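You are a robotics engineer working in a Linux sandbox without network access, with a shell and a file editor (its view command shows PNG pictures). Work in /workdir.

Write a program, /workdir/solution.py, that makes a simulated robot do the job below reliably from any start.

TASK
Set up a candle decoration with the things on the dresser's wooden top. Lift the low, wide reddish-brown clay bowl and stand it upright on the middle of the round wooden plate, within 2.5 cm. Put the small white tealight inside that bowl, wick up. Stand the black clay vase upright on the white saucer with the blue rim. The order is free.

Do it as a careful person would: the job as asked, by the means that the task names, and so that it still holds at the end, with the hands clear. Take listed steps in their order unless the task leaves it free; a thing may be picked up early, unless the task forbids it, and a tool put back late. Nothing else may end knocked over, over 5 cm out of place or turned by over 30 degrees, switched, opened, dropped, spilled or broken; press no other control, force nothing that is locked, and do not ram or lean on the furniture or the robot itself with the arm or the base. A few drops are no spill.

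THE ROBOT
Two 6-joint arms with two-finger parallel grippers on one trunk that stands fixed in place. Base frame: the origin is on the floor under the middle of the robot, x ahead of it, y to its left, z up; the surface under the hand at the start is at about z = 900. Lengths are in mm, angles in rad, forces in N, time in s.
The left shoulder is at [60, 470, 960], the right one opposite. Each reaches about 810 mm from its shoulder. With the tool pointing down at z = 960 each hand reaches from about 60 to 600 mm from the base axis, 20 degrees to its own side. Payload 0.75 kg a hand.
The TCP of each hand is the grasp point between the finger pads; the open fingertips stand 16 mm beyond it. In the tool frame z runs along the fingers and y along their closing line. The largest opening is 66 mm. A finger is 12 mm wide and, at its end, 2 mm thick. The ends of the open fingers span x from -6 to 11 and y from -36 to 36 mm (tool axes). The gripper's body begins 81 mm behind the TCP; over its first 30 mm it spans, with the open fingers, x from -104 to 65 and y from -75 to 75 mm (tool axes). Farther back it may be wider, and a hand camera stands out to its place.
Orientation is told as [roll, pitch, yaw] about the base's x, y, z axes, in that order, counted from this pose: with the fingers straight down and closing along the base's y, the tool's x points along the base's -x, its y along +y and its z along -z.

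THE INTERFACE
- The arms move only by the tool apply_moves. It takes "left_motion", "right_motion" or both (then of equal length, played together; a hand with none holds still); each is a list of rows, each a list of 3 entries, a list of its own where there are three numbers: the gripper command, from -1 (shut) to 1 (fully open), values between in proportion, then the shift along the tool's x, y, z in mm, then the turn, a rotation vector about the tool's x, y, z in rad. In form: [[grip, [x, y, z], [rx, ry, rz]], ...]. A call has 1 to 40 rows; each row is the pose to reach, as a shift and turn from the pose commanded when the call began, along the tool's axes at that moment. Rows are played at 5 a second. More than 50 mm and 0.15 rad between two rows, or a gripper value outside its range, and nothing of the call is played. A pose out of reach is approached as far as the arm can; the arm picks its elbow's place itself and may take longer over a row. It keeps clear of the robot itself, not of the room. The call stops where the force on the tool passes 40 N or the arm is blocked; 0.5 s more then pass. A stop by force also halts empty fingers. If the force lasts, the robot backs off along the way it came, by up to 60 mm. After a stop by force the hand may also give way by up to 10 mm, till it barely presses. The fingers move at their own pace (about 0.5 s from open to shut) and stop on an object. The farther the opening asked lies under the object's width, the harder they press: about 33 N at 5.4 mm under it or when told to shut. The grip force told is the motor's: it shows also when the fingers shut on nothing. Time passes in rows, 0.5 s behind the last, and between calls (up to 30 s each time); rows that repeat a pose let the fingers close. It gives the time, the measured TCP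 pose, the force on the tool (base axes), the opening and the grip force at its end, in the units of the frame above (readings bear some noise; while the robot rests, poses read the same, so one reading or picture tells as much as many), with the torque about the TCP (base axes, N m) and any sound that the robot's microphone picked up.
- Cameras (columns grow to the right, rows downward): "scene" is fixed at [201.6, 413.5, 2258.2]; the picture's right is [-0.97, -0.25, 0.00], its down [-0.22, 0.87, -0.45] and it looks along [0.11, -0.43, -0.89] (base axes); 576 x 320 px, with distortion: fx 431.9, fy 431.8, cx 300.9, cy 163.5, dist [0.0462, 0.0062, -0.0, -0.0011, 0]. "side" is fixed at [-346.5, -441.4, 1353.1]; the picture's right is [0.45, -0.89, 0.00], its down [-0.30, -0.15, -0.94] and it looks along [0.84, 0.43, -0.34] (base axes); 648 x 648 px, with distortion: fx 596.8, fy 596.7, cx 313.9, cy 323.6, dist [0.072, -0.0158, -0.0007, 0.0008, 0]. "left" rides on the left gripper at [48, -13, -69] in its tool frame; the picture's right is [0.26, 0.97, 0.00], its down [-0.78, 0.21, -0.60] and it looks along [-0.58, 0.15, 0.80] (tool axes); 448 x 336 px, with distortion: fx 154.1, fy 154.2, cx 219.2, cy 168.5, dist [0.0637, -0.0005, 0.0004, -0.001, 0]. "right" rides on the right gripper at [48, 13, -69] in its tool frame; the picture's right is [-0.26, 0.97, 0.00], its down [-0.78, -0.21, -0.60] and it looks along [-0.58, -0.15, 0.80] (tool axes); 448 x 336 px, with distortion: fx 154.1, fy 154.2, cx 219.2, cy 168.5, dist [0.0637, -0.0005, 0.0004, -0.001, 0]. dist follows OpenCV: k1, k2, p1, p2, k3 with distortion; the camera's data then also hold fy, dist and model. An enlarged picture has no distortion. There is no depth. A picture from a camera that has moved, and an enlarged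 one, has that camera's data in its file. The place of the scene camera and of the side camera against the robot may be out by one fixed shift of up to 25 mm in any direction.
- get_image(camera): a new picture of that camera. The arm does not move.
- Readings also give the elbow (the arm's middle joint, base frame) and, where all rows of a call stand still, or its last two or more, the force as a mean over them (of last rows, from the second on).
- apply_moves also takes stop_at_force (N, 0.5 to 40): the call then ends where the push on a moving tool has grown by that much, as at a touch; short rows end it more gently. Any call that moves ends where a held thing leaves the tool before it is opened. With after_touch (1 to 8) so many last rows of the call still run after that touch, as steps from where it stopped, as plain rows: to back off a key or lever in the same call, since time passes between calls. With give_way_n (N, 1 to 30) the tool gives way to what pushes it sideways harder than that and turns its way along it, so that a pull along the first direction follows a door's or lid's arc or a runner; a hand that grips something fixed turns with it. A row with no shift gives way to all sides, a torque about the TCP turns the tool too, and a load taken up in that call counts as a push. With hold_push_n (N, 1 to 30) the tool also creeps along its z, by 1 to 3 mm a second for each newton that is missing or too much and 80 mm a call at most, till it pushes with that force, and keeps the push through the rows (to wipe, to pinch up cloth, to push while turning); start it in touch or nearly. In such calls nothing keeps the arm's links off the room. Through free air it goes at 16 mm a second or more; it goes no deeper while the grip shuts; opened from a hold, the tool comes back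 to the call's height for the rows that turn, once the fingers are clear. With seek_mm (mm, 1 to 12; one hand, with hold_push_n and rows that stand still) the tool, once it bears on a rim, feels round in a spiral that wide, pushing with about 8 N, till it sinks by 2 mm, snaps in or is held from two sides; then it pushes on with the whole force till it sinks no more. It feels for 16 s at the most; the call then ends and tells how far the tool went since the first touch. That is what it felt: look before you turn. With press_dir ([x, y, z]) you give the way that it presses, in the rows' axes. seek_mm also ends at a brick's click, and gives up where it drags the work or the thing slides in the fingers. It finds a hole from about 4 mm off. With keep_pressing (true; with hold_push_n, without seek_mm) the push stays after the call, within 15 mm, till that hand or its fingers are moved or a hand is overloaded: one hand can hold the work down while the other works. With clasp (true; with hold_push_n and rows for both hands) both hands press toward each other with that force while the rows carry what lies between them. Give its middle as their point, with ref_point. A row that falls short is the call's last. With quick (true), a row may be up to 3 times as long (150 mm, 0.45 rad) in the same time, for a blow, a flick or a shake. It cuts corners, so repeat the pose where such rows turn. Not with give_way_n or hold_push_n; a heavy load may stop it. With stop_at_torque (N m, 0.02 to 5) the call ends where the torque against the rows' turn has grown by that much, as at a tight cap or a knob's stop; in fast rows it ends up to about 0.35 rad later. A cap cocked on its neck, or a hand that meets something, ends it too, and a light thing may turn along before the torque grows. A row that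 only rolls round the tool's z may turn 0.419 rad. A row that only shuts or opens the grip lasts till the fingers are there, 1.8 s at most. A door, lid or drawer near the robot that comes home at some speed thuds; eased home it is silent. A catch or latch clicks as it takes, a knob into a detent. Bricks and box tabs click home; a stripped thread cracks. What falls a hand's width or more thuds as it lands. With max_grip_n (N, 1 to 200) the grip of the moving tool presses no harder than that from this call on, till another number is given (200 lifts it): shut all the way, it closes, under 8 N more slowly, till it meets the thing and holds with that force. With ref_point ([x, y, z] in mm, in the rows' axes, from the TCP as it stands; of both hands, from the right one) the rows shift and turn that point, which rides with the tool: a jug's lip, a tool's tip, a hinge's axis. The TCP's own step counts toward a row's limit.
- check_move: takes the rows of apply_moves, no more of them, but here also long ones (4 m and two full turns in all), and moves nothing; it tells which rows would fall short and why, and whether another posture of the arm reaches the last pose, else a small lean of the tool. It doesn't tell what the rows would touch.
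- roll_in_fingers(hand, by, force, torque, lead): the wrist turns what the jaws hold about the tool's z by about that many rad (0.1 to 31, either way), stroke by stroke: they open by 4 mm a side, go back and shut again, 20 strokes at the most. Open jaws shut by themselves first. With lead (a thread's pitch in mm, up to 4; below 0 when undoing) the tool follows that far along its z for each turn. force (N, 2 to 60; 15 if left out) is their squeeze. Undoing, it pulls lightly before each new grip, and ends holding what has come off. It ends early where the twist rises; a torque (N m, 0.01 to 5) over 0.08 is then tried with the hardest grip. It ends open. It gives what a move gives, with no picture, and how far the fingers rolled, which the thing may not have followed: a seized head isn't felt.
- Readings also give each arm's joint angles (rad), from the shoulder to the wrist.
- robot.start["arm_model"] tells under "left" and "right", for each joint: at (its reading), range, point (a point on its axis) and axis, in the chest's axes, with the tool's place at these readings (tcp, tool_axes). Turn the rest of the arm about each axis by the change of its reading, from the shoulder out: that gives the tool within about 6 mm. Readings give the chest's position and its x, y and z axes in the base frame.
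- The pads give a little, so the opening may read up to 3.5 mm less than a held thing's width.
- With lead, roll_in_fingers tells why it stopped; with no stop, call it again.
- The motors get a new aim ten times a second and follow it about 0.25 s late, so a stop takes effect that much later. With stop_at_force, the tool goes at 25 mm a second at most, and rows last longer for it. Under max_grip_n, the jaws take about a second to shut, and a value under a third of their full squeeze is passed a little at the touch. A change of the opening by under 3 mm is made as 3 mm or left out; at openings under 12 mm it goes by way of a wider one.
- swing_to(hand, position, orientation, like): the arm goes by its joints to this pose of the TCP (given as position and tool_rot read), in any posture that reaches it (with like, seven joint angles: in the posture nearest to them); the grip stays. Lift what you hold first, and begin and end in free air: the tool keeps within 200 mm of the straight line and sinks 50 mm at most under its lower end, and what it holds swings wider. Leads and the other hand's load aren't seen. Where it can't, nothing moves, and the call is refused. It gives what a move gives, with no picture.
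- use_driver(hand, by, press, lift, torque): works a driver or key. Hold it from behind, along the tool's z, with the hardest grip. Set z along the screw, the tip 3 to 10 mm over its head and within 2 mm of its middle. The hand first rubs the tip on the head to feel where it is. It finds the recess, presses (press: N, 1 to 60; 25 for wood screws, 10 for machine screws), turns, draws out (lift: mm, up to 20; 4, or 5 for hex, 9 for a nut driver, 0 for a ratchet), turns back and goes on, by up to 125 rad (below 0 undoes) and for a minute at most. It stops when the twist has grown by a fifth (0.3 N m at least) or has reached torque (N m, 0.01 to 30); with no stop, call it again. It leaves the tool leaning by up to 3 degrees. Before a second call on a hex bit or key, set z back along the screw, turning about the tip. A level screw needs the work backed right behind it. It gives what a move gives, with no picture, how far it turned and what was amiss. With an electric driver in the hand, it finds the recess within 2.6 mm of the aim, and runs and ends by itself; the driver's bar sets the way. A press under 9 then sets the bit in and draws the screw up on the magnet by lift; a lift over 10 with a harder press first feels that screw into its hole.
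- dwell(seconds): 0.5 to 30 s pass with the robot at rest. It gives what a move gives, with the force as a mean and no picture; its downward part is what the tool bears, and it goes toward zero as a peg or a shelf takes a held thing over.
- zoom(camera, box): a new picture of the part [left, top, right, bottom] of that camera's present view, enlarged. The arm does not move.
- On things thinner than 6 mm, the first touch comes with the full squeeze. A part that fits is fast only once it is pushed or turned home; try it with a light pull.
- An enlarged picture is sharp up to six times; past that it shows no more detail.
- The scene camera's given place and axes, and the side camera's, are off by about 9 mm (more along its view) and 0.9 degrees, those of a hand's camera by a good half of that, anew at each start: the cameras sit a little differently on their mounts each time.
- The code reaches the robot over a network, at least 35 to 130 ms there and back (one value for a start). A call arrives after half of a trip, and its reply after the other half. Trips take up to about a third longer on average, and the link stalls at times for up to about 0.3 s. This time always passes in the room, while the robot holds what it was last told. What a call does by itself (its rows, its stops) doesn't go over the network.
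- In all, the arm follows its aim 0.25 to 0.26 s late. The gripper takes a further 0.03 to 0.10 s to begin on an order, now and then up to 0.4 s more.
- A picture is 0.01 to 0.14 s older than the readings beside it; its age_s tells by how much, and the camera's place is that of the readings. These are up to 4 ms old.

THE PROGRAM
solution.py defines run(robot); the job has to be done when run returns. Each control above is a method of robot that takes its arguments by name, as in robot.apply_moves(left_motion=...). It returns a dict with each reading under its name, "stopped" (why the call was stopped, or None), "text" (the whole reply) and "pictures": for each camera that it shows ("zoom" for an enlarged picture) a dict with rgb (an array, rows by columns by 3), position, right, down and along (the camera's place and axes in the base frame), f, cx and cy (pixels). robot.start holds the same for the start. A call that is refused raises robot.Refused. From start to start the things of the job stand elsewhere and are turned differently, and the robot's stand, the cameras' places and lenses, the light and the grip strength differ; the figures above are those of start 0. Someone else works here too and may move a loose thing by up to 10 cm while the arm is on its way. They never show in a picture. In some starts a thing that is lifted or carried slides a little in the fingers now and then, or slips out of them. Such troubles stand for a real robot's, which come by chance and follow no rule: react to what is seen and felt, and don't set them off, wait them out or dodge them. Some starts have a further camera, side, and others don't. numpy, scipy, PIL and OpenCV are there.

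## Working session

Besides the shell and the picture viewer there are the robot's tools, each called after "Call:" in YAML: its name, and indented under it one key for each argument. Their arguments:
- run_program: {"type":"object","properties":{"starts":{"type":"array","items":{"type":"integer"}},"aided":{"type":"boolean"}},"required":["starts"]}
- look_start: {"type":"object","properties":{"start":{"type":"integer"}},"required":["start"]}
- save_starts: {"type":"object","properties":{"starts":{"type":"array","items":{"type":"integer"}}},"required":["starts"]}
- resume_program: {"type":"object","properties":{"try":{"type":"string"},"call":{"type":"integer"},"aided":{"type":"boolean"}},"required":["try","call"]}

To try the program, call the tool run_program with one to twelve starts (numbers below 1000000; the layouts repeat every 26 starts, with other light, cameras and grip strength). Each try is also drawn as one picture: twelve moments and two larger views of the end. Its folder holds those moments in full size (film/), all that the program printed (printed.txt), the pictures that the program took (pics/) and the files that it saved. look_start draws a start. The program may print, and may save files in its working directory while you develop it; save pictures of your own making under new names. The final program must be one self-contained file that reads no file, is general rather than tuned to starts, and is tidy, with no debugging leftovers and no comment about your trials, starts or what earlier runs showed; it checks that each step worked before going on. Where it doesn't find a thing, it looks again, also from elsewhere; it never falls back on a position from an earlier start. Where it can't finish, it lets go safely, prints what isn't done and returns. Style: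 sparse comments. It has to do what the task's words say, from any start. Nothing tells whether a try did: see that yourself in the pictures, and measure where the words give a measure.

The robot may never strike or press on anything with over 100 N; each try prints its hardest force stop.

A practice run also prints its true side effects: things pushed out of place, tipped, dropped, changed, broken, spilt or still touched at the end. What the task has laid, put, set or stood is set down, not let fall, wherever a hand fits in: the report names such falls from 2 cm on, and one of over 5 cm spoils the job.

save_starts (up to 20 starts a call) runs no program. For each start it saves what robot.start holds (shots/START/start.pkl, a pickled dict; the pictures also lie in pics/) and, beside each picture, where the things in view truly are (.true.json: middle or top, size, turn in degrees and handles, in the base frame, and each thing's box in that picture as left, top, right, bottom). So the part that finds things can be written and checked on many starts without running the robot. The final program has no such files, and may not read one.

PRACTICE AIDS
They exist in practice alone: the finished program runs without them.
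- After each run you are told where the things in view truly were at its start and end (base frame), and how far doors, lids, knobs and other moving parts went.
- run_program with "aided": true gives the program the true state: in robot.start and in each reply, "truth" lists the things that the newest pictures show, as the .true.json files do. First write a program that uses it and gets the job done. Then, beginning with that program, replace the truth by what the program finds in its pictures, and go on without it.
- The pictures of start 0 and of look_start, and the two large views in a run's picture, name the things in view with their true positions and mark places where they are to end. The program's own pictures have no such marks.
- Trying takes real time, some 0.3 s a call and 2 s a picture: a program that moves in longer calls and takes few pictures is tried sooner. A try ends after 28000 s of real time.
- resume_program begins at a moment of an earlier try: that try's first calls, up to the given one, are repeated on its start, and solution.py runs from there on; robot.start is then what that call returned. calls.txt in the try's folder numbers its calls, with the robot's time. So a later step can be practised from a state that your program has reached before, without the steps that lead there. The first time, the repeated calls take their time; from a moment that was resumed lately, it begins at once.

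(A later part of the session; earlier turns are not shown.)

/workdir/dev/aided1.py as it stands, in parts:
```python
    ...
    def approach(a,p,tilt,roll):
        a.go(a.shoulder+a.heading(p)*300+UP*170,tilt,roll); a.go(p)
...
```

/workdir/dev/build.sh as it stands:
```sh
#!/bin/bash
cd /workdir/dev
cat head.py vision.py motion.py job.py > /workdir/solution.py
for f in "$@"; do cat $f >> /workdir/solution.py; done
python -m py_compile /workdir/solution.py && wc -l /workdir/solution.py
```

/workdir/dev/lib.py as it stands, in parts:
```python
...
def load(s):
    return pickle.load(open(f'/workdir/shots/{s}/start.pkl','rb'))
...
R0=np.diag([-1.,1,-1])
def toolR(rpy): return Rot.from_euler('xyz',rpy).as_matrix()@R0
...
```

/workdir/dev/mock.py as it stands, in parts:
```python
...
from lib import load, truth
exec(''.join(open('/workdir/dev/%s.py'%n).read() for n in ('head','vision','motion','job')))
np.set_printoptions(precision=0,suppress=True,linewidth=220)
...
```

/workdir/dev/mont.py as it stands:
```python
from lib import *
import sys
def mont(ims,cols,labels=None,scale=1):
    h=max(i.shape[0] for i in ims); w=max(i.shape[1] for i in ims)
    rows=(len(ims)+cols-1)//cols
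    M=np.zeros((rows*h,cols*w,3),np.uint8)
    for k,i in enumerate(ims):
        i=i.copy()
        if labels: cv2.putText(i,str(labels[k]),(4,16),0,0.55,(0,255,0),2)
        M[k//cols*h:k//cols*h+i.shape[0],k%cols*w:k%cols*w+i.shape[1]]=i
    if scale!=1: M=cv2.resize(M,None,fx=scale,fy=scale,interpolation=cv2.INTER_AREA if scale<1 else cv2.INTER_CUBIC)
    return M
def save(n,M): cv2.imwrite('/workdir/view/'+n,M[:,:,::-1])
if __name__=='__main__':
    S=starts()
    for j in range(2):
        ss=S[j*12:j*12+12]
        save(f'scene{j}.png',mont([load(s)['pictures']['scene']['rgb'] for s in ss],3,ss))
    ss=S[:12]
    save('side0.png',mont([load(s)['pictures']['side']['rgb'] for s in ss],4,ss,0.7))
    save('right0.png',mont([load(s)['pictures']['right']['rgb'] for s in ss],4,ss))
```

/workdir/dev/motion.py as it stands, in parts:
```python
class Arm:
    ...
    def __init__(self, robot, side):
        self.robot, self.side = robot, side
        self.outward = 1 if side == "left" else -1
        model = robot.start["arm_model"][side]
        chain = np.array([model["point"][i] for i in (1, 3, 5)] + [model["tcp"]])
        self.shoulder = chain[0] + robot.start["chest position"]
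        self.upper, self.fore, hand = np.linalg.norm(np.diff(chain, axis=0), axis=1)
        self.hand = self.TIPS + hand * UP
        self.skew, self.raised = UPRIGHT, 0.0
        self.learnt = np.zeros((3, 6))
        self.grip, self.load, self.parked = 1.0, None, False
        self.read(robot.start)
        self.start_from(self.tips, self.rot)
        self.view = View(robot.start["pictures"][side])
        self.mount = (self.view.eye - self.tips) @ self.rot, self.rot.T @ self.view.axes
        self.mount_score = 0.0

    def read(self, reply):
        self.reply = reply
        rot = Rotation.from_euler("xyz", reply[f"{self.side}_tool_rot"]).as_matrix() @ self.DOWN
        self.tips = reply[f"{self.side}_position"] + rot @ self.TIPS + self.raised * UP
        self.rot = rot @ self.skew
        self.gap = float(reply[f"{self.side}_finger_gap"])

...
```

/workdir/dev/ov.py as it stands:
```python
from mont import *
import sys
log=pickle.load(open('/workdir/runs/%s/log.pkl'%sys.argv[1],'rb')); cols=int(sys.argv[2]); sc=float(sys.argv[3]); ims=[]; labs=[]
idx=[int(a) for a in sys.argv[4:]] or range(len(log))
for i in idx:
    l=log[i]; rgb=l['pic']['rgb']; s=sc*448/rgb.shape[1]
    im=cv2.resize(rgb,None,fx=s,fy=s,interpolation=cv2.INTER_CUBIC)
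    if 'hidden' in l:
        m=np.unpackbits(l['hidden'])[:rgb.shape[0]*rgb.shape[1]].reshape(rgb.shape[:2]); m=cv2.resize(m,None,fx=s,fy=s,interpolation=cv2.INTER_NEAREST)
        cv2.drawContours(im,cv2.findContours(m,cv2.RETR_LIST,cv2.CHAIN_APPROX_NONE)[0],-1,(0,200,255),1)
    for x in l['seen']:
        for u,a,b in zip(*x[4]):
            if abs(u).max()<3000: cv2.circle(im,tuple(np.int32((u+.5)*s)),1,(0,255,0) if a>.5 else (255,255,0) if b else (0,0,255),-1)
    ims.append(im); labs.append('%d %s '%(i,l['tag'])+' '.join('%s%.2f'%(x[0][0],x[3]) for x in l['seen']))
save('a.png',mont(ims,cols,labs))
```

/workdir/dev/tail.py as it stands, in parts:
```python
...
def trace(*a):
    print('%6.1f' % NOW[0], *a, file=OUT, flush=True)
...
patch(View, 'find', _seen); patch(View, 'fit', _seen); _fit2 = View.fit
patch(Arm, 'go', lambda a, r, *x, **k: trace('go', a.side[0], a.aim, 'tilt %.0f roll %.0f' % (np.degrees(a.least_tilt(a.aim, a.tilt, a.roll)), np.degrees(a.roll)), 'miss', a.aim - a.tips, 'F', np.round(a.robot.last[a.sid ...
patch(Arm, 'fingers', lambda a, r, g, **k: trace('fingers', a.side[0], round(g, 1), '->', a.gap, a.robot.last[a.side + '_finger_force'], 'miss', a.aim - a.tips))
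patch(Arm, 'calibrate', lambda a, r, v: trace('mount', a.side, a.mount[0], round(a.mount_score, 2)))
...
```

Call:
run_program:
  starts: [6,2]
  aided: true

```text
start 6: the program ran to its end; ended at 0 s after 0 calls; force stops 0; side effects: none; picture: runs/009_start6/film.png
truly, at the start (base frame, mm): clay bowl middle [444.0, 78.0, 934.0], turned 156.0 degrees; wooden plate middle [510.0, -157.0, 908.0], turned -90.0 degrees; tealight middle [308.0, 54.0, 908.0], turned -43.0 degrees; clay bowl top [444.0, 78.0, 905.0], turned 156.0 degrees; black clay vase middle [463.0, -444.0, 993.0], turned -18.0 degrees; saucer middle [370.0, -307.0, 908.0], turned -90.0 degrees; radio volume knob middle [504.0, 447.0, 956.0], turned to 0.0 degrees (shut 0.0, open 270.0); radio tuning knob middle [497.0, 401.0, 956.0], turned to 0.0 degrees (shut 0.0, open 270.0); radio middle [562.0, 491.0, 996.0], turned -98.0 degrees; felt polishing block middle [450.0, 263.0, 917.0], turned -90.0 degrees; coin middle [370.0, -457.0, 901.0], turned -90.0 degrees; open tin of wax middle [610.0, 263.0, 911.0], turned -90.0 degrees; spare mate gourd middle [548.0, -168.0, 1363.0], turned -90.0 degrees; coin middle [390.0, -492.0, 901.0], turned -90.0 degrees; spare mate gourd middle [545.0, -67.0, 1363.0], turned -89.0 degrees; coin middle [370.0, -527.0, 901.0], turned -90.0 degrees
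truly, at the end (base frame, mm): clay bowl middle [444.0, 78.0, 934.0], turned 156.0 degrees; wooden plate middle [510.0, -157.0, 908.0], turned -90.0 degrees; tealight middle [308.0, 54.0, 908.0], turned -43.0 degrees; clay bowl top [444.0, 78.0, 905.0], turned 156.0 degrees; black clay vase middle [463.0, -444.0, 993.0], turned -18.0 degrees; saucer middle [370.0, -307.0, 908.0], turned -90.0 degrees; radio volume knob middle [504.0, 447.0, 956.0], turned to 0.0 degrees (shut 0.0, open 270.0); radio tuning knob middle [497.0, 401.0, 956.0], turned to 0.0 degrees (shut 0.0, open 270.0); radio middle [562.0, 491.0, 996.0], turned -98.0 degrees; felt polishing block middle [450.0, 263.0, 917.0], turned -90.0 degrees; coin middle [370.0, -457.0, 901.0], turned -90.0 degrees; open tin of wax middle [610.0, 263.0, 911.0], turned -90.0 degrees; spare mate gourd middle [548.0, -168.0, 1363.0], turned -90.0 degrees; coin middle [390.0, -492.0, 901.0], turned -90.0 degrees; spare mate gourd middle [545.0, -67.0, 1363.0], turned -89.0 degrees; coin middle [370.0, -527.0, 901.0], turned -90.0 degrees
truly, parts that move: radio volume knob turns from 0 (shut) to 270 (open) degrees: 0 at the start, 0 to 0 on the way, 0 at the end; radio tuning knob turns from 0 (shut) to 270 (open) degrees: 0 at the start, 0 to 0 on the way, 0 at the end
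 = old(self, *a, **k); after(self, r, *a, **k); return r
  File "solution.py", line 392, in go
    rows.append((self.grip, q + self.lead(s, way)))
                                ~~~~~~~~~^^^^^^^^
  File "solution.py", line 354, in lead
    rising = -max(0.012, 0.135e-3 * (self.distance(p) - 180))
                                     ~~~~~~~~~~~~~^^^
  File "solution.py", line 314, in distance
    return apart(p, self.shoulder)
  File "solution.py", line 34, in apart
    return norm((p - q)[:2])
                 ~~^~~
ValueError: operands could not be broadcast together with shapes (5,) (3,) 

end 0.0

start 2: the program ran to its end; ended at 0 s after 0 calls; force stops 0; side effects: none; picture: runs/009_start2/film.png
truly, at the start (base frame, mm): clay bowl middle [558.0, 220.0, 934.0], turned -90.0 degrees; wooden plate middle [618.0, 0.0, 908.0], turned -90.0 degrees; tealight middle [453.0, 171.0, 908.0], turned -72.0 degrees; clay bowl top [558.0, 220.0, 905.0], turned -90.0 degrees; black clay vase middle [608.0, -260.0, 993.0], turned -90.0 degrees; saucer middle [384.0, -37.0, 908.0], turned 179.0 degrees; coin middle [478.0, -300.0, 901.0], turned -90.0 degrees; spare mate gourd middle [598.0, -68.0, 1363.0], turned -90.0 degrees; radio volume knob middle [612.0, 604.0, 956.0], turned to 0.0 degrees (shut 0.0, open 270.0); coin middle [498.0, -335.0, 901.0], turned -90.0 degrees; radio tuning knob middle [605.0, 558.0, 956.0], turned to 0.0 degrees (shut 0.0, open 270.0); spare mate gourd middle [595.0, 33.0, 1363.0], turned -89.0 degrees; coin middle [478.0, -370.0, 901.0], turned -90.0 degrees; dresser top drawer middle [497.0, -10.0, 747.0], slid to 0.0 (shut 0.0, open 310.0); wine tumbler middle [608.0, 711.0, 1359.0], turned -89.0 degrees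; wine tumbler middle [608.0, 617.0, 1359.0], turned -110.0 degrees
truly, at the end (base frame, mm): clay bowl middle [558.0, 220.0, 934.0], turned -90.0 degrees; wooden plate middle [618.0, 0.0, 908.0], turned -90.0 degrees; tealight middle [453.0, 171.0, 908.0], turned -72.0 degrees; clay bowl top [558.0, 220.0, 905.0], turned -90.0 degrees; black clay vase middle [608.0, -260.0, 993.0], turned -90.0 degrees; saucer middle [384.0, -37.0, 908.0], turned 179.0 degrees; coin middle [478.0, -300.0, 901.0], turned -90.0 degrees; spare mate gourd middle [598.0, -68.0, 1363.0], turned -90.0 degrees; radio volume knob middle [612.0, 604.0, 956.0], turned to 0.0 degrees (shut 0.0, open 270.0); coin middle [498.0, -335.0, 901.0], turned -90.0 degrees; radio tuning knob middle [605.0, 558.0, 956.0], turned to 0.0 degrees (shut 0.0, open 270.0); spare mate gourd middle [595.0, 33.0, 1363.0], turned -89.0 degrees; coin middle [478.0, -370.0, 901.0], turned -90.0 degrees; dresser top drawer middle [497.0, -10.0, 747.0], slid to 0.0 (shut 0.0, open 310.0); wine tumbler middle [608.0, 711.0, 1359.0], turned -89.0 degrees; wine tumbler middle [608.0, 617.0, 1359.0], turned -110.0 degrees
truly, parts that move: radio volume knob turns from 0 (shut) to 270 (open) degrees: 0 at the start, 0 to 0 on the way, 0 at the end; radio tuning knob turns from 0 (shut) to 270 (open) degrees: 0 at the start, 0 to 0 on the way, 0 at the end; dresser top drawer slides from 0 (shut) to 310 (open) mm: 0 at the start, 0 to 0 on the way, 0 at the end
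 = old(self, *a, **k); after(self, r, *a, **k); return r
  File "solution.py", line 392, in go
    rows.append((self.grip, q + self.lead(s, way)))
                                ~~~~~~~~~^^^^^^^^
  File "solution.py", line 354, in lead
    rising = -max(0.012, 0.135e-3 * (self.distance(p) - 180))
                                     ~~~~~~~~~~~~~^^^
  File "solution.py", line 314, in distance
    return apart(p, self.shoulder)
  File "solution.py", line 34, in apart
    return norm((p - q)[:2])
                 ~~^~~
ValueError: operands could not be broadcast together with shapes (5,) (3,) 

end 0.0
```

```bash
cd /workdir/dev && sed -i 's/self.lead(s, way)/self.lead(s[:3], way)/' motion.py && sed -i 's/^Arm.lead=.*/_l=Arm.lead; Arm.lead=lambda s,p,w:0*_l(s,p,w)/' mock.py && python mock.py 16 && ./build.sh tail.py && cat > t_tail.py <<'EOF'
# smoke test of the built solution (with tail) against a dumb robot
import os,sys; sys.path.insert(0,'/workdir/dev')
from lib import *
os.makedirs('/tmp/smoke',exist_ok=True); os.chdir('/tmp/smoke')
G={}; exec(open('/workdir/solution.py').read(),G)
class R:
    Refused=KeyError
    start=load(int(sys.argv[1]) if len(sys.argv)>1 else 6)
    def __init__(s): s.p={h:(np.array(s.start[h+'_position']),toolR(s.start[h+'_tool_rot'])) for h in('left','right')}; s.g={'left':66,'right':66}; s.t=0
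    def rep(s):
        r=dict(stopped=None,text='',time=s.t)
        for h,(p,Q) in s.p.items(): r.update({h+'_position':p.tolist(),h+'_tool_rot':Rot.from_matrix(Q@R0).as_euler('xyz'),h+'_finger_gap':s.g[h],h+'_contact_force':[0,0,0],h+'_finger_force':0})
        return r
    def apply_moves(s,**k):
        (n,rows),=k.items(); h=n[:-7]; p,Q=s.p[h]; g,d,w=rows[-1]; s.p[h]=p+Q@d,Q@Rot.from_rotvec(w).as_matrix(); s.g[h]=33*(g+1); s.t+=1; return s.rep()
    def swing_to(s,hand,position,orientation): s.p[hand]=np.array(position),R0; return s.rep()
    def get_image(s,camera): return dict(pictures={camera:s.start['pictures'][camera]},text='')
    def zoom(s,camera,box): return dict(pictures={'zoom':s.start['pictures'][camera]},text='')
G['run'](R())
EOF
time python t_tail.py | tail -8; cut -c1-150 /tmp/smoke/trace.txt | head -24
```

```text
16 3 [0, 0, 0] 183s 28p put_d-rt put_i-lt stand-rb stand-rv | b=6(put_d-rt) cab=35(take-rb) shownv=54(take-rv)
937 /workdir/solution.py
the tealight is not where it was
the tealight is not where it was
the tealight is not where it was
aborted
end 18
   0.0 ## survey {'plate', 'vase', 'tealight', 'saucer', 'bowl'}
   1.0 go l [ 279.7  470.1 1125. ] tilt -1 roll 0 miss [ 2.4  0.  -1.8] F [0 0 0] gap 66.0 learnt [[0, 9, 0], [0, 0, -2]]
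   2.0 go l [ 189.7  470.  1125. ] tilt 0 roll 0 miss [ 0.6 -0.  -0.1] F [0 0 0] gap 66.0 learnt [[0, 11, 0], [0, 0, -3]]
   2.0 pic 0 get_image {'camera': 'left'}
   2.0 mount left [ 48.5 -14.3 -88.7] 0.65
   3.0 go r [ 203.1 -303.1 1125. ] tilt -1 roll 49 miss [ 1.4  1.9 -1.8] F [0 0 0] gap 66.0 learnt [[1, 9, 0], [0, 0, -2]]
   4.0 go r [ 189.7 -470.  1125. ] tilt 0 roll 0 miss [ 0.6  0.  -0.1] F [0 0 0] gap 66.0 learnt [[1, 11, 0], [0, 0, -3]]
   4.0 pic 1 get_image {'camera': 'right'}
   4.0 mount right [ 42.9  11.7 -90.2] 0.81
   4.0 pic 2 zoom {'camera': 'scene', 'box': [38, 21, 576, 320]}
   4.0    seen plate [ 499.3 -182.6  896.2] lean [-0.  0.] shown 1.00 fit 0.82 score 0.82 err 
   4.0    seen vase [ 448.8 -470.3  896.4] lean [-0.1  0. ] shown 1.00 fit 0.99 score 0.99 err 
   4.0    seen tealight [298.6  32.3 898.7] lean [0. 0.] shown 1.00 fit 1.00 score 1.00 err 
   4.0    seen saucer [ 353.7 -332.1  924. ] lean [-0. -0.] shown 1.00 fit 1.00 score 1.00 err 
   4.0    seen bowl [436.4  56.1 890.9] lean [-0.2  0.1] shown 1.00 fit 0.57 score 0.56 err 
   4.0 ## put_in_bowl left
   4.0 ## take left tealight [436.4  56.1 900. ]
   5.0 go l [ 165.1  276.9 1125. ] tilt 0 roll 0 miss [-0.9  2.2 -5.2] F [0 0 0] gap 66.0 learnt [[1, 11, 15], [0, -1, -3]]
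   6.0 go l [ 298.6   32.3 1020. ] tilt 0 roll 0 miss [-0.4  0.3 -1.3] F [0 0 0] gap 66.0 learnt [[1, 11, 18], [0, 0, -3]]
   6.0 pic 3 get_image {'camera': 'left'}
   6.0 mount left [ 48.5 -14.3 -88.7] 0.65
   6.0    seen tealight [188.  -62.8 919.5] lean [-1.1 -0.8] shown 1.00 fit 0.47 score 0.47 err 
   6.0 SETBACK the tealight is not where it was
   6.0 ## recover
real	0m3.352s
user	0m3.354s
sys	0m0.228s
```

Call:
run_program:
  starts: [6,2]
  aided: true

```text
start 6: the program ran to its end; ended at 143 s after 91 calls; force stops 0; side effects: none; picture: runs/010_start6/film.png
truly, at the start (base frame, mm): clay bowl middle [444.0, 78.0, 934.0], turned 156.0 degrees; wooden plate middle [510.0, -157.0, 908.0], turned -90.0 degrees; tealight middle [308.0, 54.0, 908.0], turned -43.0 degrees; clay bowl top [444.0, 78.0, 905.0], turned 156.0 degrees; black clay vase middle [463.0, -444.0, 993.0], turned -18.0 degrees; saucer middle [370.0, -307.0, 908.0], turned -90.0 degrees; radio volume knob middle [504.0, 447.0, 956.0], turned to 0.0 degrees (shut 0.0, open 270.0); radio tuning knob middle [497.0, 401.0, 956.0], turned to 0.0 degrees (shut 0.0, open 270.0); radio middle [562.0, 491.0, 996.0], turned -98.0 degrees; felt polishing block middle [450.0, 263.0, 917.0], turned -90.0 degrees; coin middle [370.0, -457.0, 901.0], turned -90.0 degrees; open tin of wax middle [610.0, 263.0, 911.0], turned -90.0 degrees; spare mate gourd middle [548.0, -168.0, 1363.0], turned -90.0 degrees; coin middle [390.0, -492.0, 901.0], turned -90.0 degrees; spare mate gourd middle [545.0, -67.0, 1363.0], turned -89.0 degrees; coin middle [370.0, -527.0, 901.0], turned -90.0 degrees
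truly, at the end (base frame, mm): clay bowl middle [445.0, 77.0, 934.0], turned 157.0 degrees; wooden plate middle [510.0, -157.0, 908.0], turned -90.0 degrees; tealight middle [445.0, 77.0, 913.0], turned -29.0 degrees; clay bowl top [445.0, 77.0, 905.0], turned 157.0 degrees; black clay vase middle [463.0, -444.0, 993.0], turned -18.0 degrees; saucer middle [370.0, -307.0, 908.0], turned -90.0 degrees; felt polishing block middle [450.0, 263.0, 917.0], turned -90.0 degrees; dresser top drawer middle [447.0, -110.0, 747.0], slid to 0.0 (shut 0.0, open 310.0); open tin of wax middle [610.0, 263.0, 911.0], turned -90.0 degrees; radio volume knob middle [504.0, 447.0, 956.0], turned to 0.0 degrees (shut 0.0, open 270.0); radio tuning knob middle [497.0, 401.0, 956.0], turned to 0.0 degrees (shut 0.0, open 270.0); radio middle [562.0, 491.0, 996.0], turned -98.0 degrees; dresser third drawer middle [447.0, -110.0, 580.0], slid to 0.0 (shut 0.0, open 310.0); spare mate gourd middle [545.0, -67.0, 1363.0], turned -89.0 degrees; clay jug middle [564.0, 55.0, 1394.0], turned -90.0 degrees
truly, parts that move: radio volume knob turns from 0 (shut) to 270 (open) degrees: 0 at the start, 0 to 0 on the way, 0 at the end; radio tuning knob turns from 0 (shut) to 270 (open) degrees: 0 at the start, 0 to 0 on the way, 0 at the end; button tin lid turns from 0 (shut) to 100 (open) degrees: -0 at the start, -0 to -0 on the way, -0 at the end; dresser top drawer slides from 0 (shut) to 310 (open) mm: 0 at the start, 0 to 0 on the way, 0 at the end; dresser third drawer slides from 0 (shut) to 310 (open) mm: 0 at the start, 0 to 0 on the way, 0 at the end
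the bowl is not where it was
the bowl is not where it was
the bowl is not where it was
aborted
end 142.5

start 2: the program ran to its end; ended at 161 s after 99 calls; force stops 2, the hardest at 40 N; side effects: clay bowl is still touched; clay bowl does not stay where it was left; tealight does not stay where it was left; picture: runs/010_start2/film.png
truly, at the start (base frame, mm): clay bowl middle [558.0, 220.0, 934.0], turned -90.0 degrees; wooden plate middle [618.0, 0.0, 908.0], turned -90.0 degrees; tealight middle [453.0, 171.0, 908.0], turned -72.0 degrees; clay bowl top [558.0, 220.0, 905.0], turned -90.0 degrees; black clay vase middle [608.0, -260.0, 993.0], turned -90.0 degrees; saucer middle [384.0, -37.0, 908.0], turned 179.0 degrees; coin middle [478.0, -300.0, 901.0], turned -90.0 degrees; spare mate gourd middle [598.0, -68.0, 1363.0], turned -90.0 degrees; radio volume knob middle [612.0, 604.0, 956.0], turned to 0.0 degrees (shut 0.0, open 270.0); coin middle [498.0, -335.0, 901.0], turned -90.0 degrees; radio tuning knob middle [605.0, 558.0, 956.0], turned to 0.0 degrees (shut 0.0, open 270.0); spare mate gourd middle [595.0, 33.0, 1363.0], turned -89.0 degrees; coin middle [478.0, -370.0, 901.0], turned -90.0 degrees; dresser top drawer middle [497.0, -10.0, 747.0], slid to 0.0 (shut 0.0, open 310.0); wine tumbler middle [608.0, 711.0, 1359.0], turned -89.0 degrees; wine tumbler middle [608.0, 617.0, 1359.0], turned -110.0 degrees
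truly, at the end (base frame, mm): clay bowl middle [619.0, 11.0, 966.0], turned -104.0 degrees; wooden plate middle [618.0, 0.0, 908.0], turned -90.0 degrees; tealight middle [621.0, 6.0, 945.0], turned -148.0 degrees; clay bowl top [622.0, 7.0, 937.0], turned -104.0 degrees; black clay vase middle [608.0, -260.0, 993.0], turned -90.0 degrees; saucer middle [384.0, -37.0, 908.0], turned 179.0 degrees; coin middle [478.0, -300.0, 901.0], turned -90.0 degrees; dresser top drawer middle [497.0, -10.0, 747.0], slid to 0.0 (shut 0.0, open 310.0); coin middle [498.0, -335.0, 901.0], turned -90.0 degrees; coin middle [478.0, -370.0, 901.0], turned -90.0 degrees; coin middle [498.0, -405.0, 901.0], turned -90.0 degrees; coffee cup middle [602.0, -340.0, 1345.0], turned -90.0 degrees; spare mate gourd middle [598.0, -68.0, 1363.0], turned -90.0 degrees; spare mate gourd middle [595.0, 33.0, 1363.0], turned -89.0 degrees; felt polishing block middle [558.0, 420.0, 917.0], turned -90.0 degrees; button tin lid middle [658.0, -450.0, 1024.0], turned to -0.0 degrees (shut 0.0, open 100.0)
truly, parts that move: radio volume knob turns from 0 (shut) to 270 (open) degrees: 0 at the start, 0 to 0 on the way, 0 at the end; radio tuning knob turns from 0 (shut) to 270 (open) degrees: 0 at the start, 0 to 0 on the way, 0 at the end; dresser top drawer slides from 0 (shut) to 310 (open) mm: 0 at the start, 0 to 0 on the way, 0 at the end; dresser third drawer slides from 0 (shut) to 310 (open) mm: 0 at the start, 0 to 0 on the way, 0 at the end; button tin lid turns from 0 (shut) to 100 (open) degrees: -0 at the start, -0 to -0 on the way, -0 at the end
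the left arm was stopped: stopped in row 3 (left hand): the force on the tool passed its limit at 40 N (the readings are from after the stop); the commanded pose is now the measured one
the tealight is not where it was
the left arm was stopped: stopped in row 2 (left hand): the force on the tool passed its limit at 40 N (the readings are from after the stop); the commanded pose is now the measured one
aborted
end 160.5
```

```bash
cd /workdir && cat > dev/tr.sh <<'EOF'
#!/bin/bash
# tr.sh RUN t0 t1 [regex]
awk -v a=$2 -v b=$3 '$1+0>=a && $1+0<=b' /workdir/runs/$1/trace.txt | grep -E "${4:-.}" | sed -E 's/ learnt.*//; s/ +/ /g; s/\[ /[/g; s/get_image //; s/.camera.: //; s/ shown / sh /; s/ score / sc /' | cut -c1-170
EOF
chmod +x dev/tr.sh; dev/tr.sh 010_start6 44 80; echo; dev/tr.sh 010_start2 10 60 | grep -v pic
```

```text
 45.8 go l [444.3 75.8 987. ] tilt 2 roll 0 miss [0.3 -0.4 0.4] F [-22. 21. -10.] gap 42.6
 47.3 fingers l 66.0 -> 65.8 0.2 miss [0.3 -0.4 -0.8]
 47.3 pic 9 {'left'}
 47.3 seen bowl [446.9 75.7 899.5] lean [0.4 -1.2] sh 0.88 fit 0.86 sc 0.63 err [1.9 -1.3 -0.5]
 47.3 level l [445. 75.1 900. ] skew [1.2 0.9 -0.1] raised 2.1
 47.3 seen tealight [446.8 73.5 903.4] lean [-1.5 -1.9] sh 1.00 fit 1.00 sc 1.00 err [1.8 -3.5 -1.6]
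 47.3 ## stand right bowl
 47.3 ## take right bowl [509.8 -164.7 900. ]
 51.6 go l [213.3 312.5 1125. ] tilt 0 roll 0 miss [-2.7 3. 0.6] F [9. -9. 8.] gap 65.8
 54.2 go l [189.7 470. 1125. ] tilt 0 roll 0 miss [0.8 0.6 -1. ] F [9. -1. 8.] gap 65.8
 60.0 go r [186.7 -290.4 1125. ] tilt 22 roll 90 miss [0.2 2.5 0.5] F [1. -4. 5.] gap 66.0
 64.1 go r [397.1 7.3 1050.5] tilt 22 roll 90 miss [0.2 -2.3 5.5] F [-15. -22. -12.] gap 66.0
 64.1 pic 10 {'right'}
 64.1 mount right [42.4 11.6 -88.5] 0.94
 64.1 seen bowl [468.6 55. 883.5] lean [-10.4 -4.3] sh 0.97 fit 0.69 sc 0.48 err [23.6 -22. -16.5]
 64.1 level r [456.6 83.7 900. ] skew [-6. 8.8 3.5] raised 10.7
 65.9 fingers r 36 -> 35.5 0.1 miss [1.7 -3.6 4.7]
 67.7 go r [419.7 32.2 993.6] tilt 25 roll 90 miss [1.5 0.7 2.1] F [-11. -20. -4.] gap 35.5
 67.7 pic 11 {'right'}
 67.7 seen bowl [456.3 81. 906.5] lean [-2.6 -2.2] sh 0.66 fit 0.79 sc 0.49 err [11.3 4. 6.5]
 67.7 level r [453. 84.8 900. ] skew [-6.8 11.9 4.7] raised 3.3
 69.5 go r [427.5 48.9 953. ] tilt 27 roll 90 miss [-0.1 -0.4 0.3] F [-6. -12. -0.] gap 35.5
 69.5 pic 12 {'right'}
 69.5 seen bowl [452.6 77.6 904.3] lean [-6. -3.2] sh 0.64 fit 0.49 sc 0.31 err [7.6 0.6 4.3]
 69.5 SETBACK the bowl is not where it was
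 69.5 ## recover
 71.6 fingers r 41.0 -> 39.5 0.2 miss [2.1 -2.1 -0.3]
 73.6 go r [409.9 28.9 1007. ] tilt 27 roll 90 miss [-1.2 -0.8 -6.6] F [17. 28. 6.] gap 39.5
 77.8 go r [186.1 -289.9 1125. ] tilt 27 roll 90 miss [0.6 -1.1 4. ] F [6. 7. 7.] gap 39.5

 12.6 go r [190. -470.1 1125. ] tilt 0 roll 0 miss [2.7 1.3 0.9] F [-0. 2. 6.] gap 66.0
 13.5 mount right [47.4 4.3 -83.2] 0.99
 13.5 seen saucer [377.6 -55.2 913.7] lean [-0.1 -0. ] sh 1.00 fit 0.89 sc 0.89 err [-6.4 -18.2 13.7]
 13.5 seen vase [600. -283.8 894.8] lean [-0.1 0.1] sh 1.00 fit 0.81 sc 0.79 err [-8. -23.8 -5.2]
 13.5 seen bowl [557.2 197.6 891. ] lean [-0. 0.1] sh 1.00 fit 0.56 sc 0.55 err [-0.8 -22.4 -9. ]
 13.5 seen plate [615.1 -24.9 891.9] lean [0. -0.] sh 1.00 fit 0.68 sc 0.68 err [-2.9 -24.9 -8.1]
 13.5 seen tealight [448.4 148.3 905.9] lean [0. 0.] sh 1.00 fit 1.00 sc 1.00 err [-4.6 -22.7 5.9]
 13.5 ## put_in_bowl left
 13.5 ## take left tealight [557.2 197.6 900. ]
 17.8 go l [229.5 329.6 1125. ] tilt 0 roll -45 miss [0.3 -0.7 -1.3] F [-7. 7. -10.] gap 66.0
 21.2 go l [448.4 148.3 1020. ] tilt 0 roll -45 miss [-1.8 0.6 3.4] F [-21. 19. -12.] gap 66.0
 21.2 seen tealight [455.2 166.6 900.3] lean [2.2 -0.8] sh 1.00 fit 1.00 sc 1.00 err [2.2 -4.4 0.3]
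 21.2 level l [453.5 162. 900. ] skew [2.2 1. 0. ] raised 0.4
 22.8 fingers l 60 -> 59.8 0.0 miss [-1.6 0.7 1.9]
 24.4 go l [453.5 162. 960. ] tilt 0 roll -45 miss [2.8 0.1 1.2] F [22. -18. 4.] gap 59.8
 24.4 seen tealight [453.8 164.9 899.5] lean [1.1 -0.4] sh 1.00 fit 1.00 sc 1.00 err [0.8 -6.1 -0.5]
 24.4 level l [453.3 163.8 900. ] skew [3.2 1.6 0. ] raised 0.9
 26.1 go l [453.3 163.8 910. ] tilt 0 roll -45 miss [0.5 0.1 -0.1] F [6. -4. 6.] gap 59.8
 26.1 seen tealight [453.7 166.6 898.6] lean [-0.8 -0.1] sh 0.96 fit 0.99 sc 0.96 err [0.7 -4.4 -1.4]
 26.1 level l [453.7 166.7 900. ] skew [2.4 1.6 0. ] raised 2.3
 28.5 true tealight [453.0, 167.0, 908.0] 0 [900.0, 916.0]
 28.5 fingers l 0 -> 35.7 30.8 miss [0.5 0.2 0.7]
 30.3 true tealight [454.0, 168.0, 943.0] 1 [935.0, 952.0]
 30.3 go l [452.8 163.6 948.6] tilt 0 roll -45 miss [-0.8 -1.3 2.6] F [3. -4. -7.] gap 35.7
 31.9 true tealight [453.0, 169.0, 1001.0] 1 [993.0, 1010.0]
 31.9 go l [453.6 165. 1005.2] tilt 0 roll -45 miss [1.3 -0.1 1.5] F [-20. 16. -9.] gap 35.7
 35.6 true tealight [561.0, 215.0, 997.0] 7 [986.0, 1008.0]
 35.6 go l [561. 212.1 1007.9] tilt 7 roll 0 miss [-0.1 0.4 7.3] F [6. -3. 4.] gap 35.7
 35.6 seen tealight [561.9 209.7 990.8] lean [-4.1 -6.9] sh 0.62 fit 0.96 sc 0.77 err [0.9 -5.3 4.8]
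 35.6 seen bowl [558.1 214.5 900.9] lean [-0.6 0.1] sh 0.85 fit 0.85 sc 0.74 err [0.1 -5.5 0.9]
 35.6 level l [558.3 215.5 900. ] skew [1.8 1.8 0.1] raised 1.3
 37.3 true tealight [558.0, 218.0, 981.0] 4 [971.0, 991.0]
 37.3 go l [558.3 215.5 983. ] tilt 3 roll 0 miss [0.1 -0.1 -0.4] F [-30. 16. -12.] gap 35.7
 37.3 seen tealight [558.5 214.2 973.5] lean [-2.4 -2.6] sh 0.62 fit 0.96 sc 0.77 err [0.5 -3.8 2.5]
 37.3 seen bowl [558. 216.8 899.5] lean [0.6 0.4] sh 0.85 fit 0.87 sc 0.79 err [-0. -3.2 -0.5]
 37.3 level l [558.6 216. 900. ] skew [2.1 1.1 0.1] raised 1.9
 39.2 true tealight [559.0, 219.0, 956.0] 3 [947.0, 965.0]
 39.2 go l [558.6 215.9 955. ] tilt 0 roll 0 miss [-1.1 -0.3 -3.5] F [-30. 16. -10.] gap 35.7
 40.0 true tealight [558.0, 219.0, 952.0] 3 [942.0, 961.0]
 40.0 go l [558.6 215.9 955. ] tilt 0 roll 0 miss [0.2 -1. 1.1] F [-31. 16. -9.] gap 35.7
 40.0 true tealight [558.0, 219.0, 951.0] 3 [942.0, 960.0]
 40.0 seen tealight [558.4 215.7 944.4] lean [-3.5 -0.4] sh 0.61 fit 1.00 sc 0.80 err [0.4 -3.3 2.4]
 40.0 seen bowl [558.8 215.8 899.8] lean [-0.9 -0.2] sh 0.80 fit 0.94 sc 0.85 err [0.8 -4.2 -0.2]
 40.0 level l [558.6 216.6 900. ] skew [1.4 1.7 0.1] raised 2.1
 41.6 true tealight [557.0, 219.0, 957.0] 3 [948.0, 966.0]
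 41.6 TEXT time: 41.6
 41.6 SETBACK the left arm was stopped: stopped in row 3 (left hand): the force on the tool passed its limit at 40 N (the readings are from after the stop); the commanded
 41.6 ## recover
 41.6 ## put_down left [453.7 166.7 900. ]
 43.1 true tealight [556.0, 219.0, 1017.0] 8 [1005.0, 1028.0]
 43.1 go l [556.7 216.6 1006.7] tilt 5 roll 0 miss [0.2 0.4 -13.8] F [33. -17. 12.] gap 35.7
 45.5 true tealight [455.0, 172.0, 1002.0] 3 [993.0, 1012.0]
 45.5 go l [453.7 166.9 1005.3] tilt 0 roll 0 miss [-0.9 -1.3 0. ] F [23. -17. 7.] gap 35.7
 45.5 ## set_down left 94.99641496410982 12
 48.6 true tealight [455.0, 169.0, 929.0] 3 [919.0, 938.0]
 48.6 go l [453.7 166.9 922.3] tilt 0 roll 0 miss [-0.7 0.8 -8.9] F [3. -2. 6.] gap 35.7
 50.8 true tealight [455.0, 170.0, 908.0] 0 [900.0, 916.0]
 50.8 fingers l 60 -> 59.8 0.0 miss [-1.5 1. -9.6]
 53.2 go l [453. 166.8 1011.9] tilt 0 roll 0 miss [-0.4 -0.4 -7.1] F [-18. 15. -10.] gap 59.8
 53.2 seen tealight [453.3 166.2 902.6] lean [1. -0.2] sh 1.00 fit 1.00 sc 1.00 err [-1.7 -3.8 2.6]
 53.2 level l [453. 164.1 900. ] skew [2.4 1.2 0. ] raised -0.6
 55.2 fingers l 65.3 -> 62.9 0.1 miss [-0.9 0.4 -9.3]
 57.2 go l [452.3 168.3 1078.5] tilt 0 roll 0 miss [1.7 0.3 -2.7] F [-22. 19. -17.] gap 62.9
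```

```bash
cd /workdir && dev/tr.sh 010_start2 60 170 | grep -v -E "pic|true tea" | cut -c1-140; grep -A8 "TEXT" runs/010_start2/trace.txt | cut -c1-200 | grep -E "TEXT|left_(pos|con|ft)"; cd dev; python ov.py 010_start6 3 1.3 10 11 12
```

```text
 60.5 go l [234.4 335.8 1125. ] tilt 0 roll 0 miss [-2.3 1.7 2.5] F [11. -7. 8.] gap 62.9
 62.7 go l [190. 469.9 1125. ] tilt 0 roll 0 miss [0.4 -0.8 0.1] F [9. -2. 9.] gap 62.9
 64.8 fingers l 66.0 -> 66.0 0.0 miss [1.3 -0.1 1.4]
 64.8 ## put_in_bowl left
 64.8 ## take left tealight [558.6 216.6 900. ]
 67.8 go l [233.6 334.8 1125. ] tilt 0 roll -45 miss [0.8 0.3 1.6] F [-7. 7. -9.] gap 66.0
 71.3 go l [453. 164.1 1020. ] tilt 0 roll -45 miss [-2.4 -0.2 5.9] F [-22. 18. -11.] gap 66.0
 71.3 seen tealight [457.9 165.6 899.6] lean [1.9 -1. ] sh 1.00 fit 1.00 sc 1.00 err [2.9 -4.4 -0.4]
 71.3 level l [456. 161.8 900. ] skew [1.8 1.2 0. ] raised 0.4
 72.8 fingers l 60 -> 59.8 0.0 miss [-2.5 0. 5.6]
 74.5 go l [456. 161.8 960. ] tilt 0 roll -45 miss [1.3 0.5 4.7] F [9. -8. 6.] gap 59.8
 74.5 seen tealight [448.5 239.8 887.1] lean [0.9 0.1] sh 0.74 fit 0.76 sc 0.63 err [0.5 0.8 -12.9]
 74.5 SETBACK the tealight is not where it was
 74.5 ## recover
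 76.4 fingers l 65.3 -> 63.9 0.0 miss [2.3 0.3 4.6]
 78.2 go l [454.4 161.1 1015.4] tilt 0 roll -45 miss [-0.5 0.3 -3.1] F [-21. 18. -11.] gap 63.9
 81.7 go l [233.2 334.3 1125. ] tilt 0 roll -45 miss [-2.4 2.2 0.4] F [8. -7. 7.] gap 63.9
 84.7 go l [190. 469.9 1125. ] tilt 0 roll 0 miss [1.9 0.8 0.3] F [8. -2. 9.] gap 63.9
 86.8 fingers l 66.0 -> 63.9 0.0 miss [2. -0. 0.7]
 86.8 ## survey {'tealight', 'bowl'}
 86.8 seen tealight [449.3 229.5 902.7] lean [0. 0.] sh 1.00 fit 1.00 sc 1.00 err [1.3 -9.5 2.7]
 86.8 ## put_in_bowl left
 86.8 ## take left tealight [558.6 216.6 900. ]
 89.2 go l [247.2 354.3 1125. ] tilt 0 roll -15 miss [3.1 -3.2 -1.3] F [-8. 8. -10.] gap 63.9
 92.2 go l [449.3 229.5 1020. ] tilt 0 roll -15 miss [0. 0.7 3.1] F [-18. 12. -10.] gap 63.9
 92.2 seen tealight [450.7 235.9 900.6] lean [2.1 -1.2] sh 1.00 fit 1.00 sc 1.00 err [2.7 -3.1 0.6]
 92.2 level l [448.3 231.6 900. ] skew [2.4 0.5 0. ] raised -0.4
 93.7 fingers l 60 -> 59.8 0.1 miss [0.6 0.4 2. ]
 95.4 go l [448.3 231.6 960. ] tilt 0 roll -15 miss [0.2 0.1 0.2] F [2. -1. 7.] gap 59.8
 95.4 seen tealight [448.4 233.4 898.2] lean [1.2 -0.5] sh 1.00 fit 1.00 sc 1.00 err [0.4 -5.6 -1.8]
 95.4 level l [447.9 232.1 900. ] skew [3.6 0.7 0. ] raised 1.4
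 97.1 go l [447.9 232.1 910. ] tilt 0 roll -15 miss [-0. 0.6 1.4] F [3. -1. 6.] gap 59.8
 97.1 seen tealight [448.2 234.7 899.4] lean [-1.1 0.1] sh 0.92 fit 0.99 sc 0.96 err [0.2 -4.3 -0.6]
 97.1 level l [448.2 234.9 900. ] skew [2.6 0.9 0. ] raised 1.9
 98.3 go l [448.2 234.9 910. ] tilt 0 roll -15 miss [-1.5 -1.4 1.7] F [18. -11. -1.] gap 59.8
 99.1 go l [448.2 234.9 910. ] tilt 0 roll -15 miss [-1. -1.4 0.6] F [16. -10. -2.] gap 59.8
 99.1 seen tealight [448.3 235. 900.5] lean [-0.1 -0.4] sh 1.00 fit 1.00 sc 1.00 err [0.3 -4. 0.5]
 99.1 level l [448.2 235. 900. ] skew [2.6 1.3 0. ] raised 1.4
 101.6 fingers l 0 -> 35.4 30.6 miss [-0.9 -1.6 0.8]
 103.5 go l [449.1 236.5 946.7] tilt 0 roll -15 miss [-0.5 0.6 -1.3] F [0. 1. -9.] gap 35.4
 105.1 go l [449.6 236. 1005.2] tilt 0 roll -15 miss [-0.3 0.3 -0.5] F [-0. 0. -10.] gap 35.4
 107.3 go l [557.6 217.2 1007.1] tilt 6 roll 0 miss [2.3 0.4 -0.5] F [-22. 10. -8.] gap 35.4
 107.3 seen tealight [555.4 215.9 999.2] lean [-2.7 -6. ] sh 0.60 fit 0.99 sc 0.78 err [0.4 -4.1 5.2]
 107.3 seen bowl [558.5 214.5 901.6] lean [-1.1 -0.7] sh 0.86 fit 0.84 sc 0.75 err [0.5 -5.5 1.6]
 107.3 level l [557.2 216.5 900. ] skew [1.9 2.4 0.1] raised -0.2
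 109.0 go l [557.2 216.5 983. ] tilt 2 roll 0 miss [-0.7 2.4 2.3] F [-30. 15. -11.] gap 35.4
 109.9 go l [557.2 216.5 983. ] tilt 2 roll 0 miss [1.1 -1.2 0.4] F [3. -1. -6.] gap 35.4
 109.9 seen tealight [555.6 217.2 974. ] lean [-0.5 -1.2] sh 0.62 fit 0.98 sc 0.78 err [0.6 -3.8 0. ]
 109.9 seen bowl [557.8 216.6 897.6] lean [0.4 0.6] sh 0.87 fit 0.89 sc 0.82 err [-0.2 -3.4 -2.4]
 109.9 level l [558.7 216. 900. ] skew [2. 1.6 0.1] raised 2.3
 111.2 go l [558.7 216. 983. ] tilt 3 roll 0 miss [-0.1 -0.7 -0. ] F [-26. 13. -9.] gap 35.4
 111.2 seen tealight [558.5 216. 974.5] lean [-0.9 -2.6] sh 0.62 fit 0.98 sc 0.79 err [0.5 -4. 3.5]
 111.2 seen bowl [557.9 216.7 901.1] lean [0.6 0.6] sh 0.87 fit 0.88 sc 0.80 err [-0.1 -3.3 1.1]
 111.2 level l [558.7 215.9 900. ] skew [2.2 0.8 0.1] raised 1.1
 113.1 go l [558.8 215.9 955. ] tilt 1 roll 0 miss [-0.3 0.5 1.6] F [-30. 16. -10.] gap 35.4
 113.1 seen tealight [558.3 215.1 945.6] lean [-1.3 -0.2] sh 0.61 fit 1.00 sc 0.80 err [0.3 -3.9 0.6]
 113.1 seen bowl [558.9 215.7 899. ] lean [-0.7 -0.4] sh 0.79 fit 0.91 sc 0.80 err [0.9 -4.3 -1. ]
 113.1 level l [558.5 216.4 900. ] skew [1.7 1.6 0.1] raised 2.2
 115.4 go l [558.5 216.4 930. ] tilt 0 roll 0 miss [-1.3 -0.3 -3.3] F [34. -18. 5.] gap 35.4
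 117.2 fingers l 40.9 -> 41.1 0.0 miss [-1.5 -0.6 -3. ]
 119.9 go l [558.5 216.4 987. ] tilt 3 roll 0 miss [1.5 0.1 -0.5] F [-3. 2. -10.] gap 41.1
 121.1 fingers l 66.0 -> 66.0 0.1 miss [0.7 0.5 -2.1]
 121.1 seen bowl [558.8 215.6 900.8] lean [-0.6 -0.1] sh 0.89 fit 0.91 sc 0.61 err [0.8 -4.4 0.8]
 121.1 level l [558.6 216.5 900. ] skew [1.3 2. 0.1] raised 1.4
 121.1 seen tealight [560.3 213.8 904.1] lean [-2.1 -2.4] sh 1.00 fit 0.90 sc 0.90 err [2.3 -4.2 -0.9]
 121.1 ## stand left bowl
 121.1 ## take left bowl [620.3 -11.2 900. ]
 125.6 go l [256.1 370.2 1125. ] tilt 0 roll 0 miss [-3.2 3.5 -0.6] F [11. -6. 8.] gap 66.0
 129.8 go l [256.1 370.2 1125. ] tilt 22 roll -90 miss [2.1 -1.2 -2. ] F [8. -4. 10.] gap 66.0
 132.9 go l [484.7 254.1 1050.5] tilt 22 roll -90 miss [-0.4 -1.9 -0. ] F [-15. 9. -8.] gap 66.0
 132.9 seen bowl [563.6 210. 905.8] lean [-3.3 -0.5] sh 0.97 fit 0.66 sc 0.48 err [5.6 -10. 5.8]
 132.9 level l [562.2 218.4 900. ] skew [-0.7 -0.6 1.2] raised -1.2
 134.6 fingers l 36 -> 36.0 0.1 miss [-0.7 -1.8 -0.2]
 136.2 go l [507.9 245.6 994.8] tilt 22 roll -90 miss [1.2 0.3 -2.8] F [2. -2. 7.] gap 36.0
 136.2 seen bowl [561.7 219.4 900. ] lean [1.6 -1.5] sh 0.80 fit 0.75 sc 0.49 err [3.7 -0.6 -0. ]
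 136.2 level l [559.2 216.6 900. ] skew [-1.2 1.4 0.4] raised -0.6
 138.0 go l [520. 236.5 953. ] tilt 22 roll -90 miss [-1.5 -2.5 0.3] F [-1. 2. 4.] gap 36.0
 138.8 go l [520. 236.5 953. ] tilt 22 roll -90 miss [-0.1 -0. 0.4] F [-1. 2. -4.] gap 36.0
 138.8 seen bowl [559.5 216. 899.3] lean [-0.9 -0.5] sh 0.72 fit 0.77 sc 0.47 err [1.5 -4. -0.7]
 138.8 level l [559. 216.8 900. ] skew [-2.1 0.9 0.6] raised 0.7
 146.3 fingers l 0 -> 8.8 11.1 miss [-0.2 0.1 -0.3]
 148.2 true bowl [556.0, 218.0, 964.0] 3 [928.0, 1001.0]
 148.2 go l [520.2 236.4 992.6] tilt 22 roll -90 miss [0.8 0.6 4.6] F [0. -1. -12.] gap 8.5
 152.0 true bowl [611.0, -1.0, 967.0] 9 [923.0, 1010.0]
 152.0 go l [579.7 23.6 994. ] tilt 34 roll -90 miss [2.5 -1.6 11.3] F [-11. 11. -2.] gap 8.5
 155.0 true bowl [611.0, -1.0, 966.0] 9 [922.0, 1009.0]
 155.0 go r [230.2 -330.7 1125. ] tilt 48 roll 0 miss [1.4 0.4 -0.7] F [4. 0. 9.] gap 66.0
 157.7 true bowl [611.0, -1.0, 965.0] 9 [922.0, 1009.0]
 157.7 go r [390. -199.8 1100. ] tilt 48 roll 0 miss [3.2 -4.6 -0. ] F [-9. -6. -5.] gap 66.0
 157.7 seen plate [617.3 -4.3 881.4] lean [-0.7 2. ] sh 1.00 fit 0.79 sc 0.79 err [-0.7 -4.3 -18.6]
 157.7 level r [624.8 -1.8 900. ] skew [0.5 -2. -0.6] raised 8.2
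 157.7 seen bowl [616.6 -10. 934.1] lean [-6.4 -5.2] sh 1.00 fit 0.63 sc 0.55 err [5.6 -9. 12.1]
 159.3 true bowl [617.0, 6.0, 960.0] 8 [917.0, 1003.0]
 159.3 go l [584.7 32.9 986.9] tilt 33 roll -90 miss [1.4 1. 10.3] F [-7. 6. -2.] gap 8.5
 160.5 true bowl [619.0, 11.0, 967.0] 8 [924.0, 1010.0]
 160.5 TEXT time: 160.5
 160.5 SETBACK the left arm was stopped: stopped in row 2 (left hand): the force on the tool passed its limit at 40 N (the readings are from
  41.6 TEXT time: 41.6
left_position: [559.8, 214.4, 974.2]
left_contact_force: [-29.7, 14.4, -8.8]
left_ft_torque: [-0.13, -0.28, 0.0]
 160.5 TEXT time: 160.5
left_position: [580.0, 44.4, 995.9]
left_contact_force: [-27.6, 23.4, -11.5]
left_ft_torque: [-0.2, -0.12, -0.05]
```

View /workdir/view/a.png

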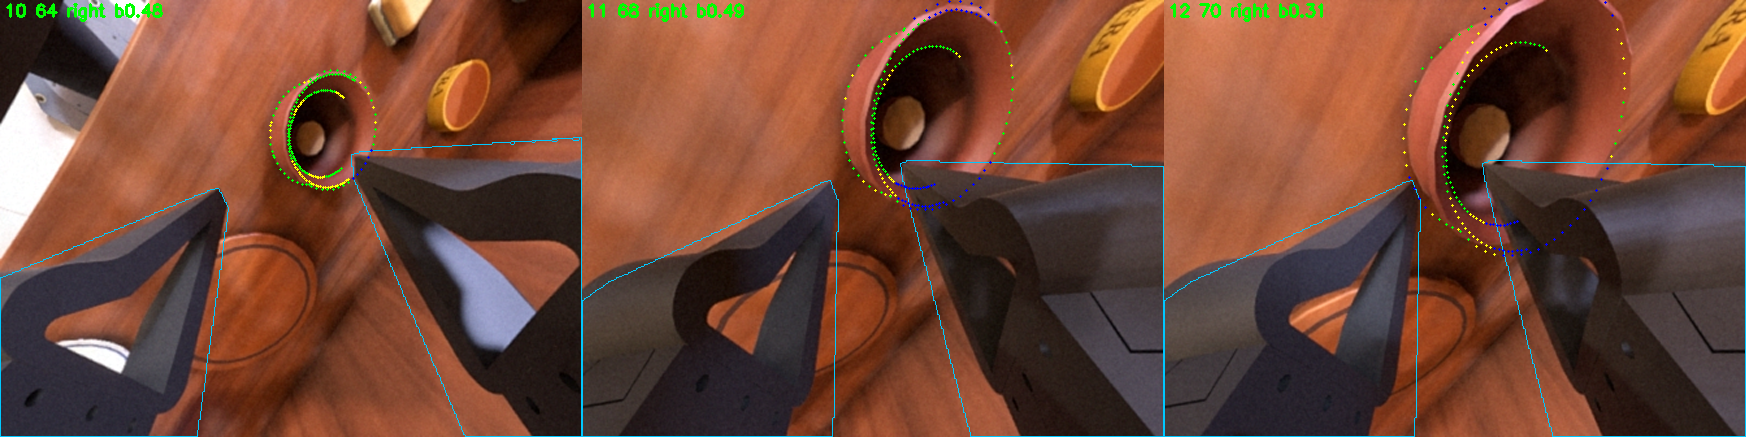

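```bash
cd /workdir
grep -E "pic" runs/010_start2/trace.txt | awk '{printf "%s:%s ",$1,$3}'; grep -n -i "fing\|grip" runs/010_start2/calls.txt | head -3; sed -n 88,92p runs/010_start2/calls.txt | cut -c1-300; cd dev; python ov.py 010_start2 2 1.7 11 23 24 25
```

```text
5.5:0 13.5:1 13.5:2 21.2:3 24.4:4 26.1:5 35.6:6 37.3:7 40.0:8 53.2:9 71.3:10 74.5:11 86.8:12 92.2:13 95.4:14 97.1:15 99.1:16 107.3:17 109.9:18 111.2:19 113.1:20 121.1:21 132.9:22 136.2:23 138.8:24 157.7:25 88 136.3 s get_image
89 138.0 s apply_moves
90 138.8 s apply_moves
91 139.0 s get_image
92 146.3 s apply_moves
```

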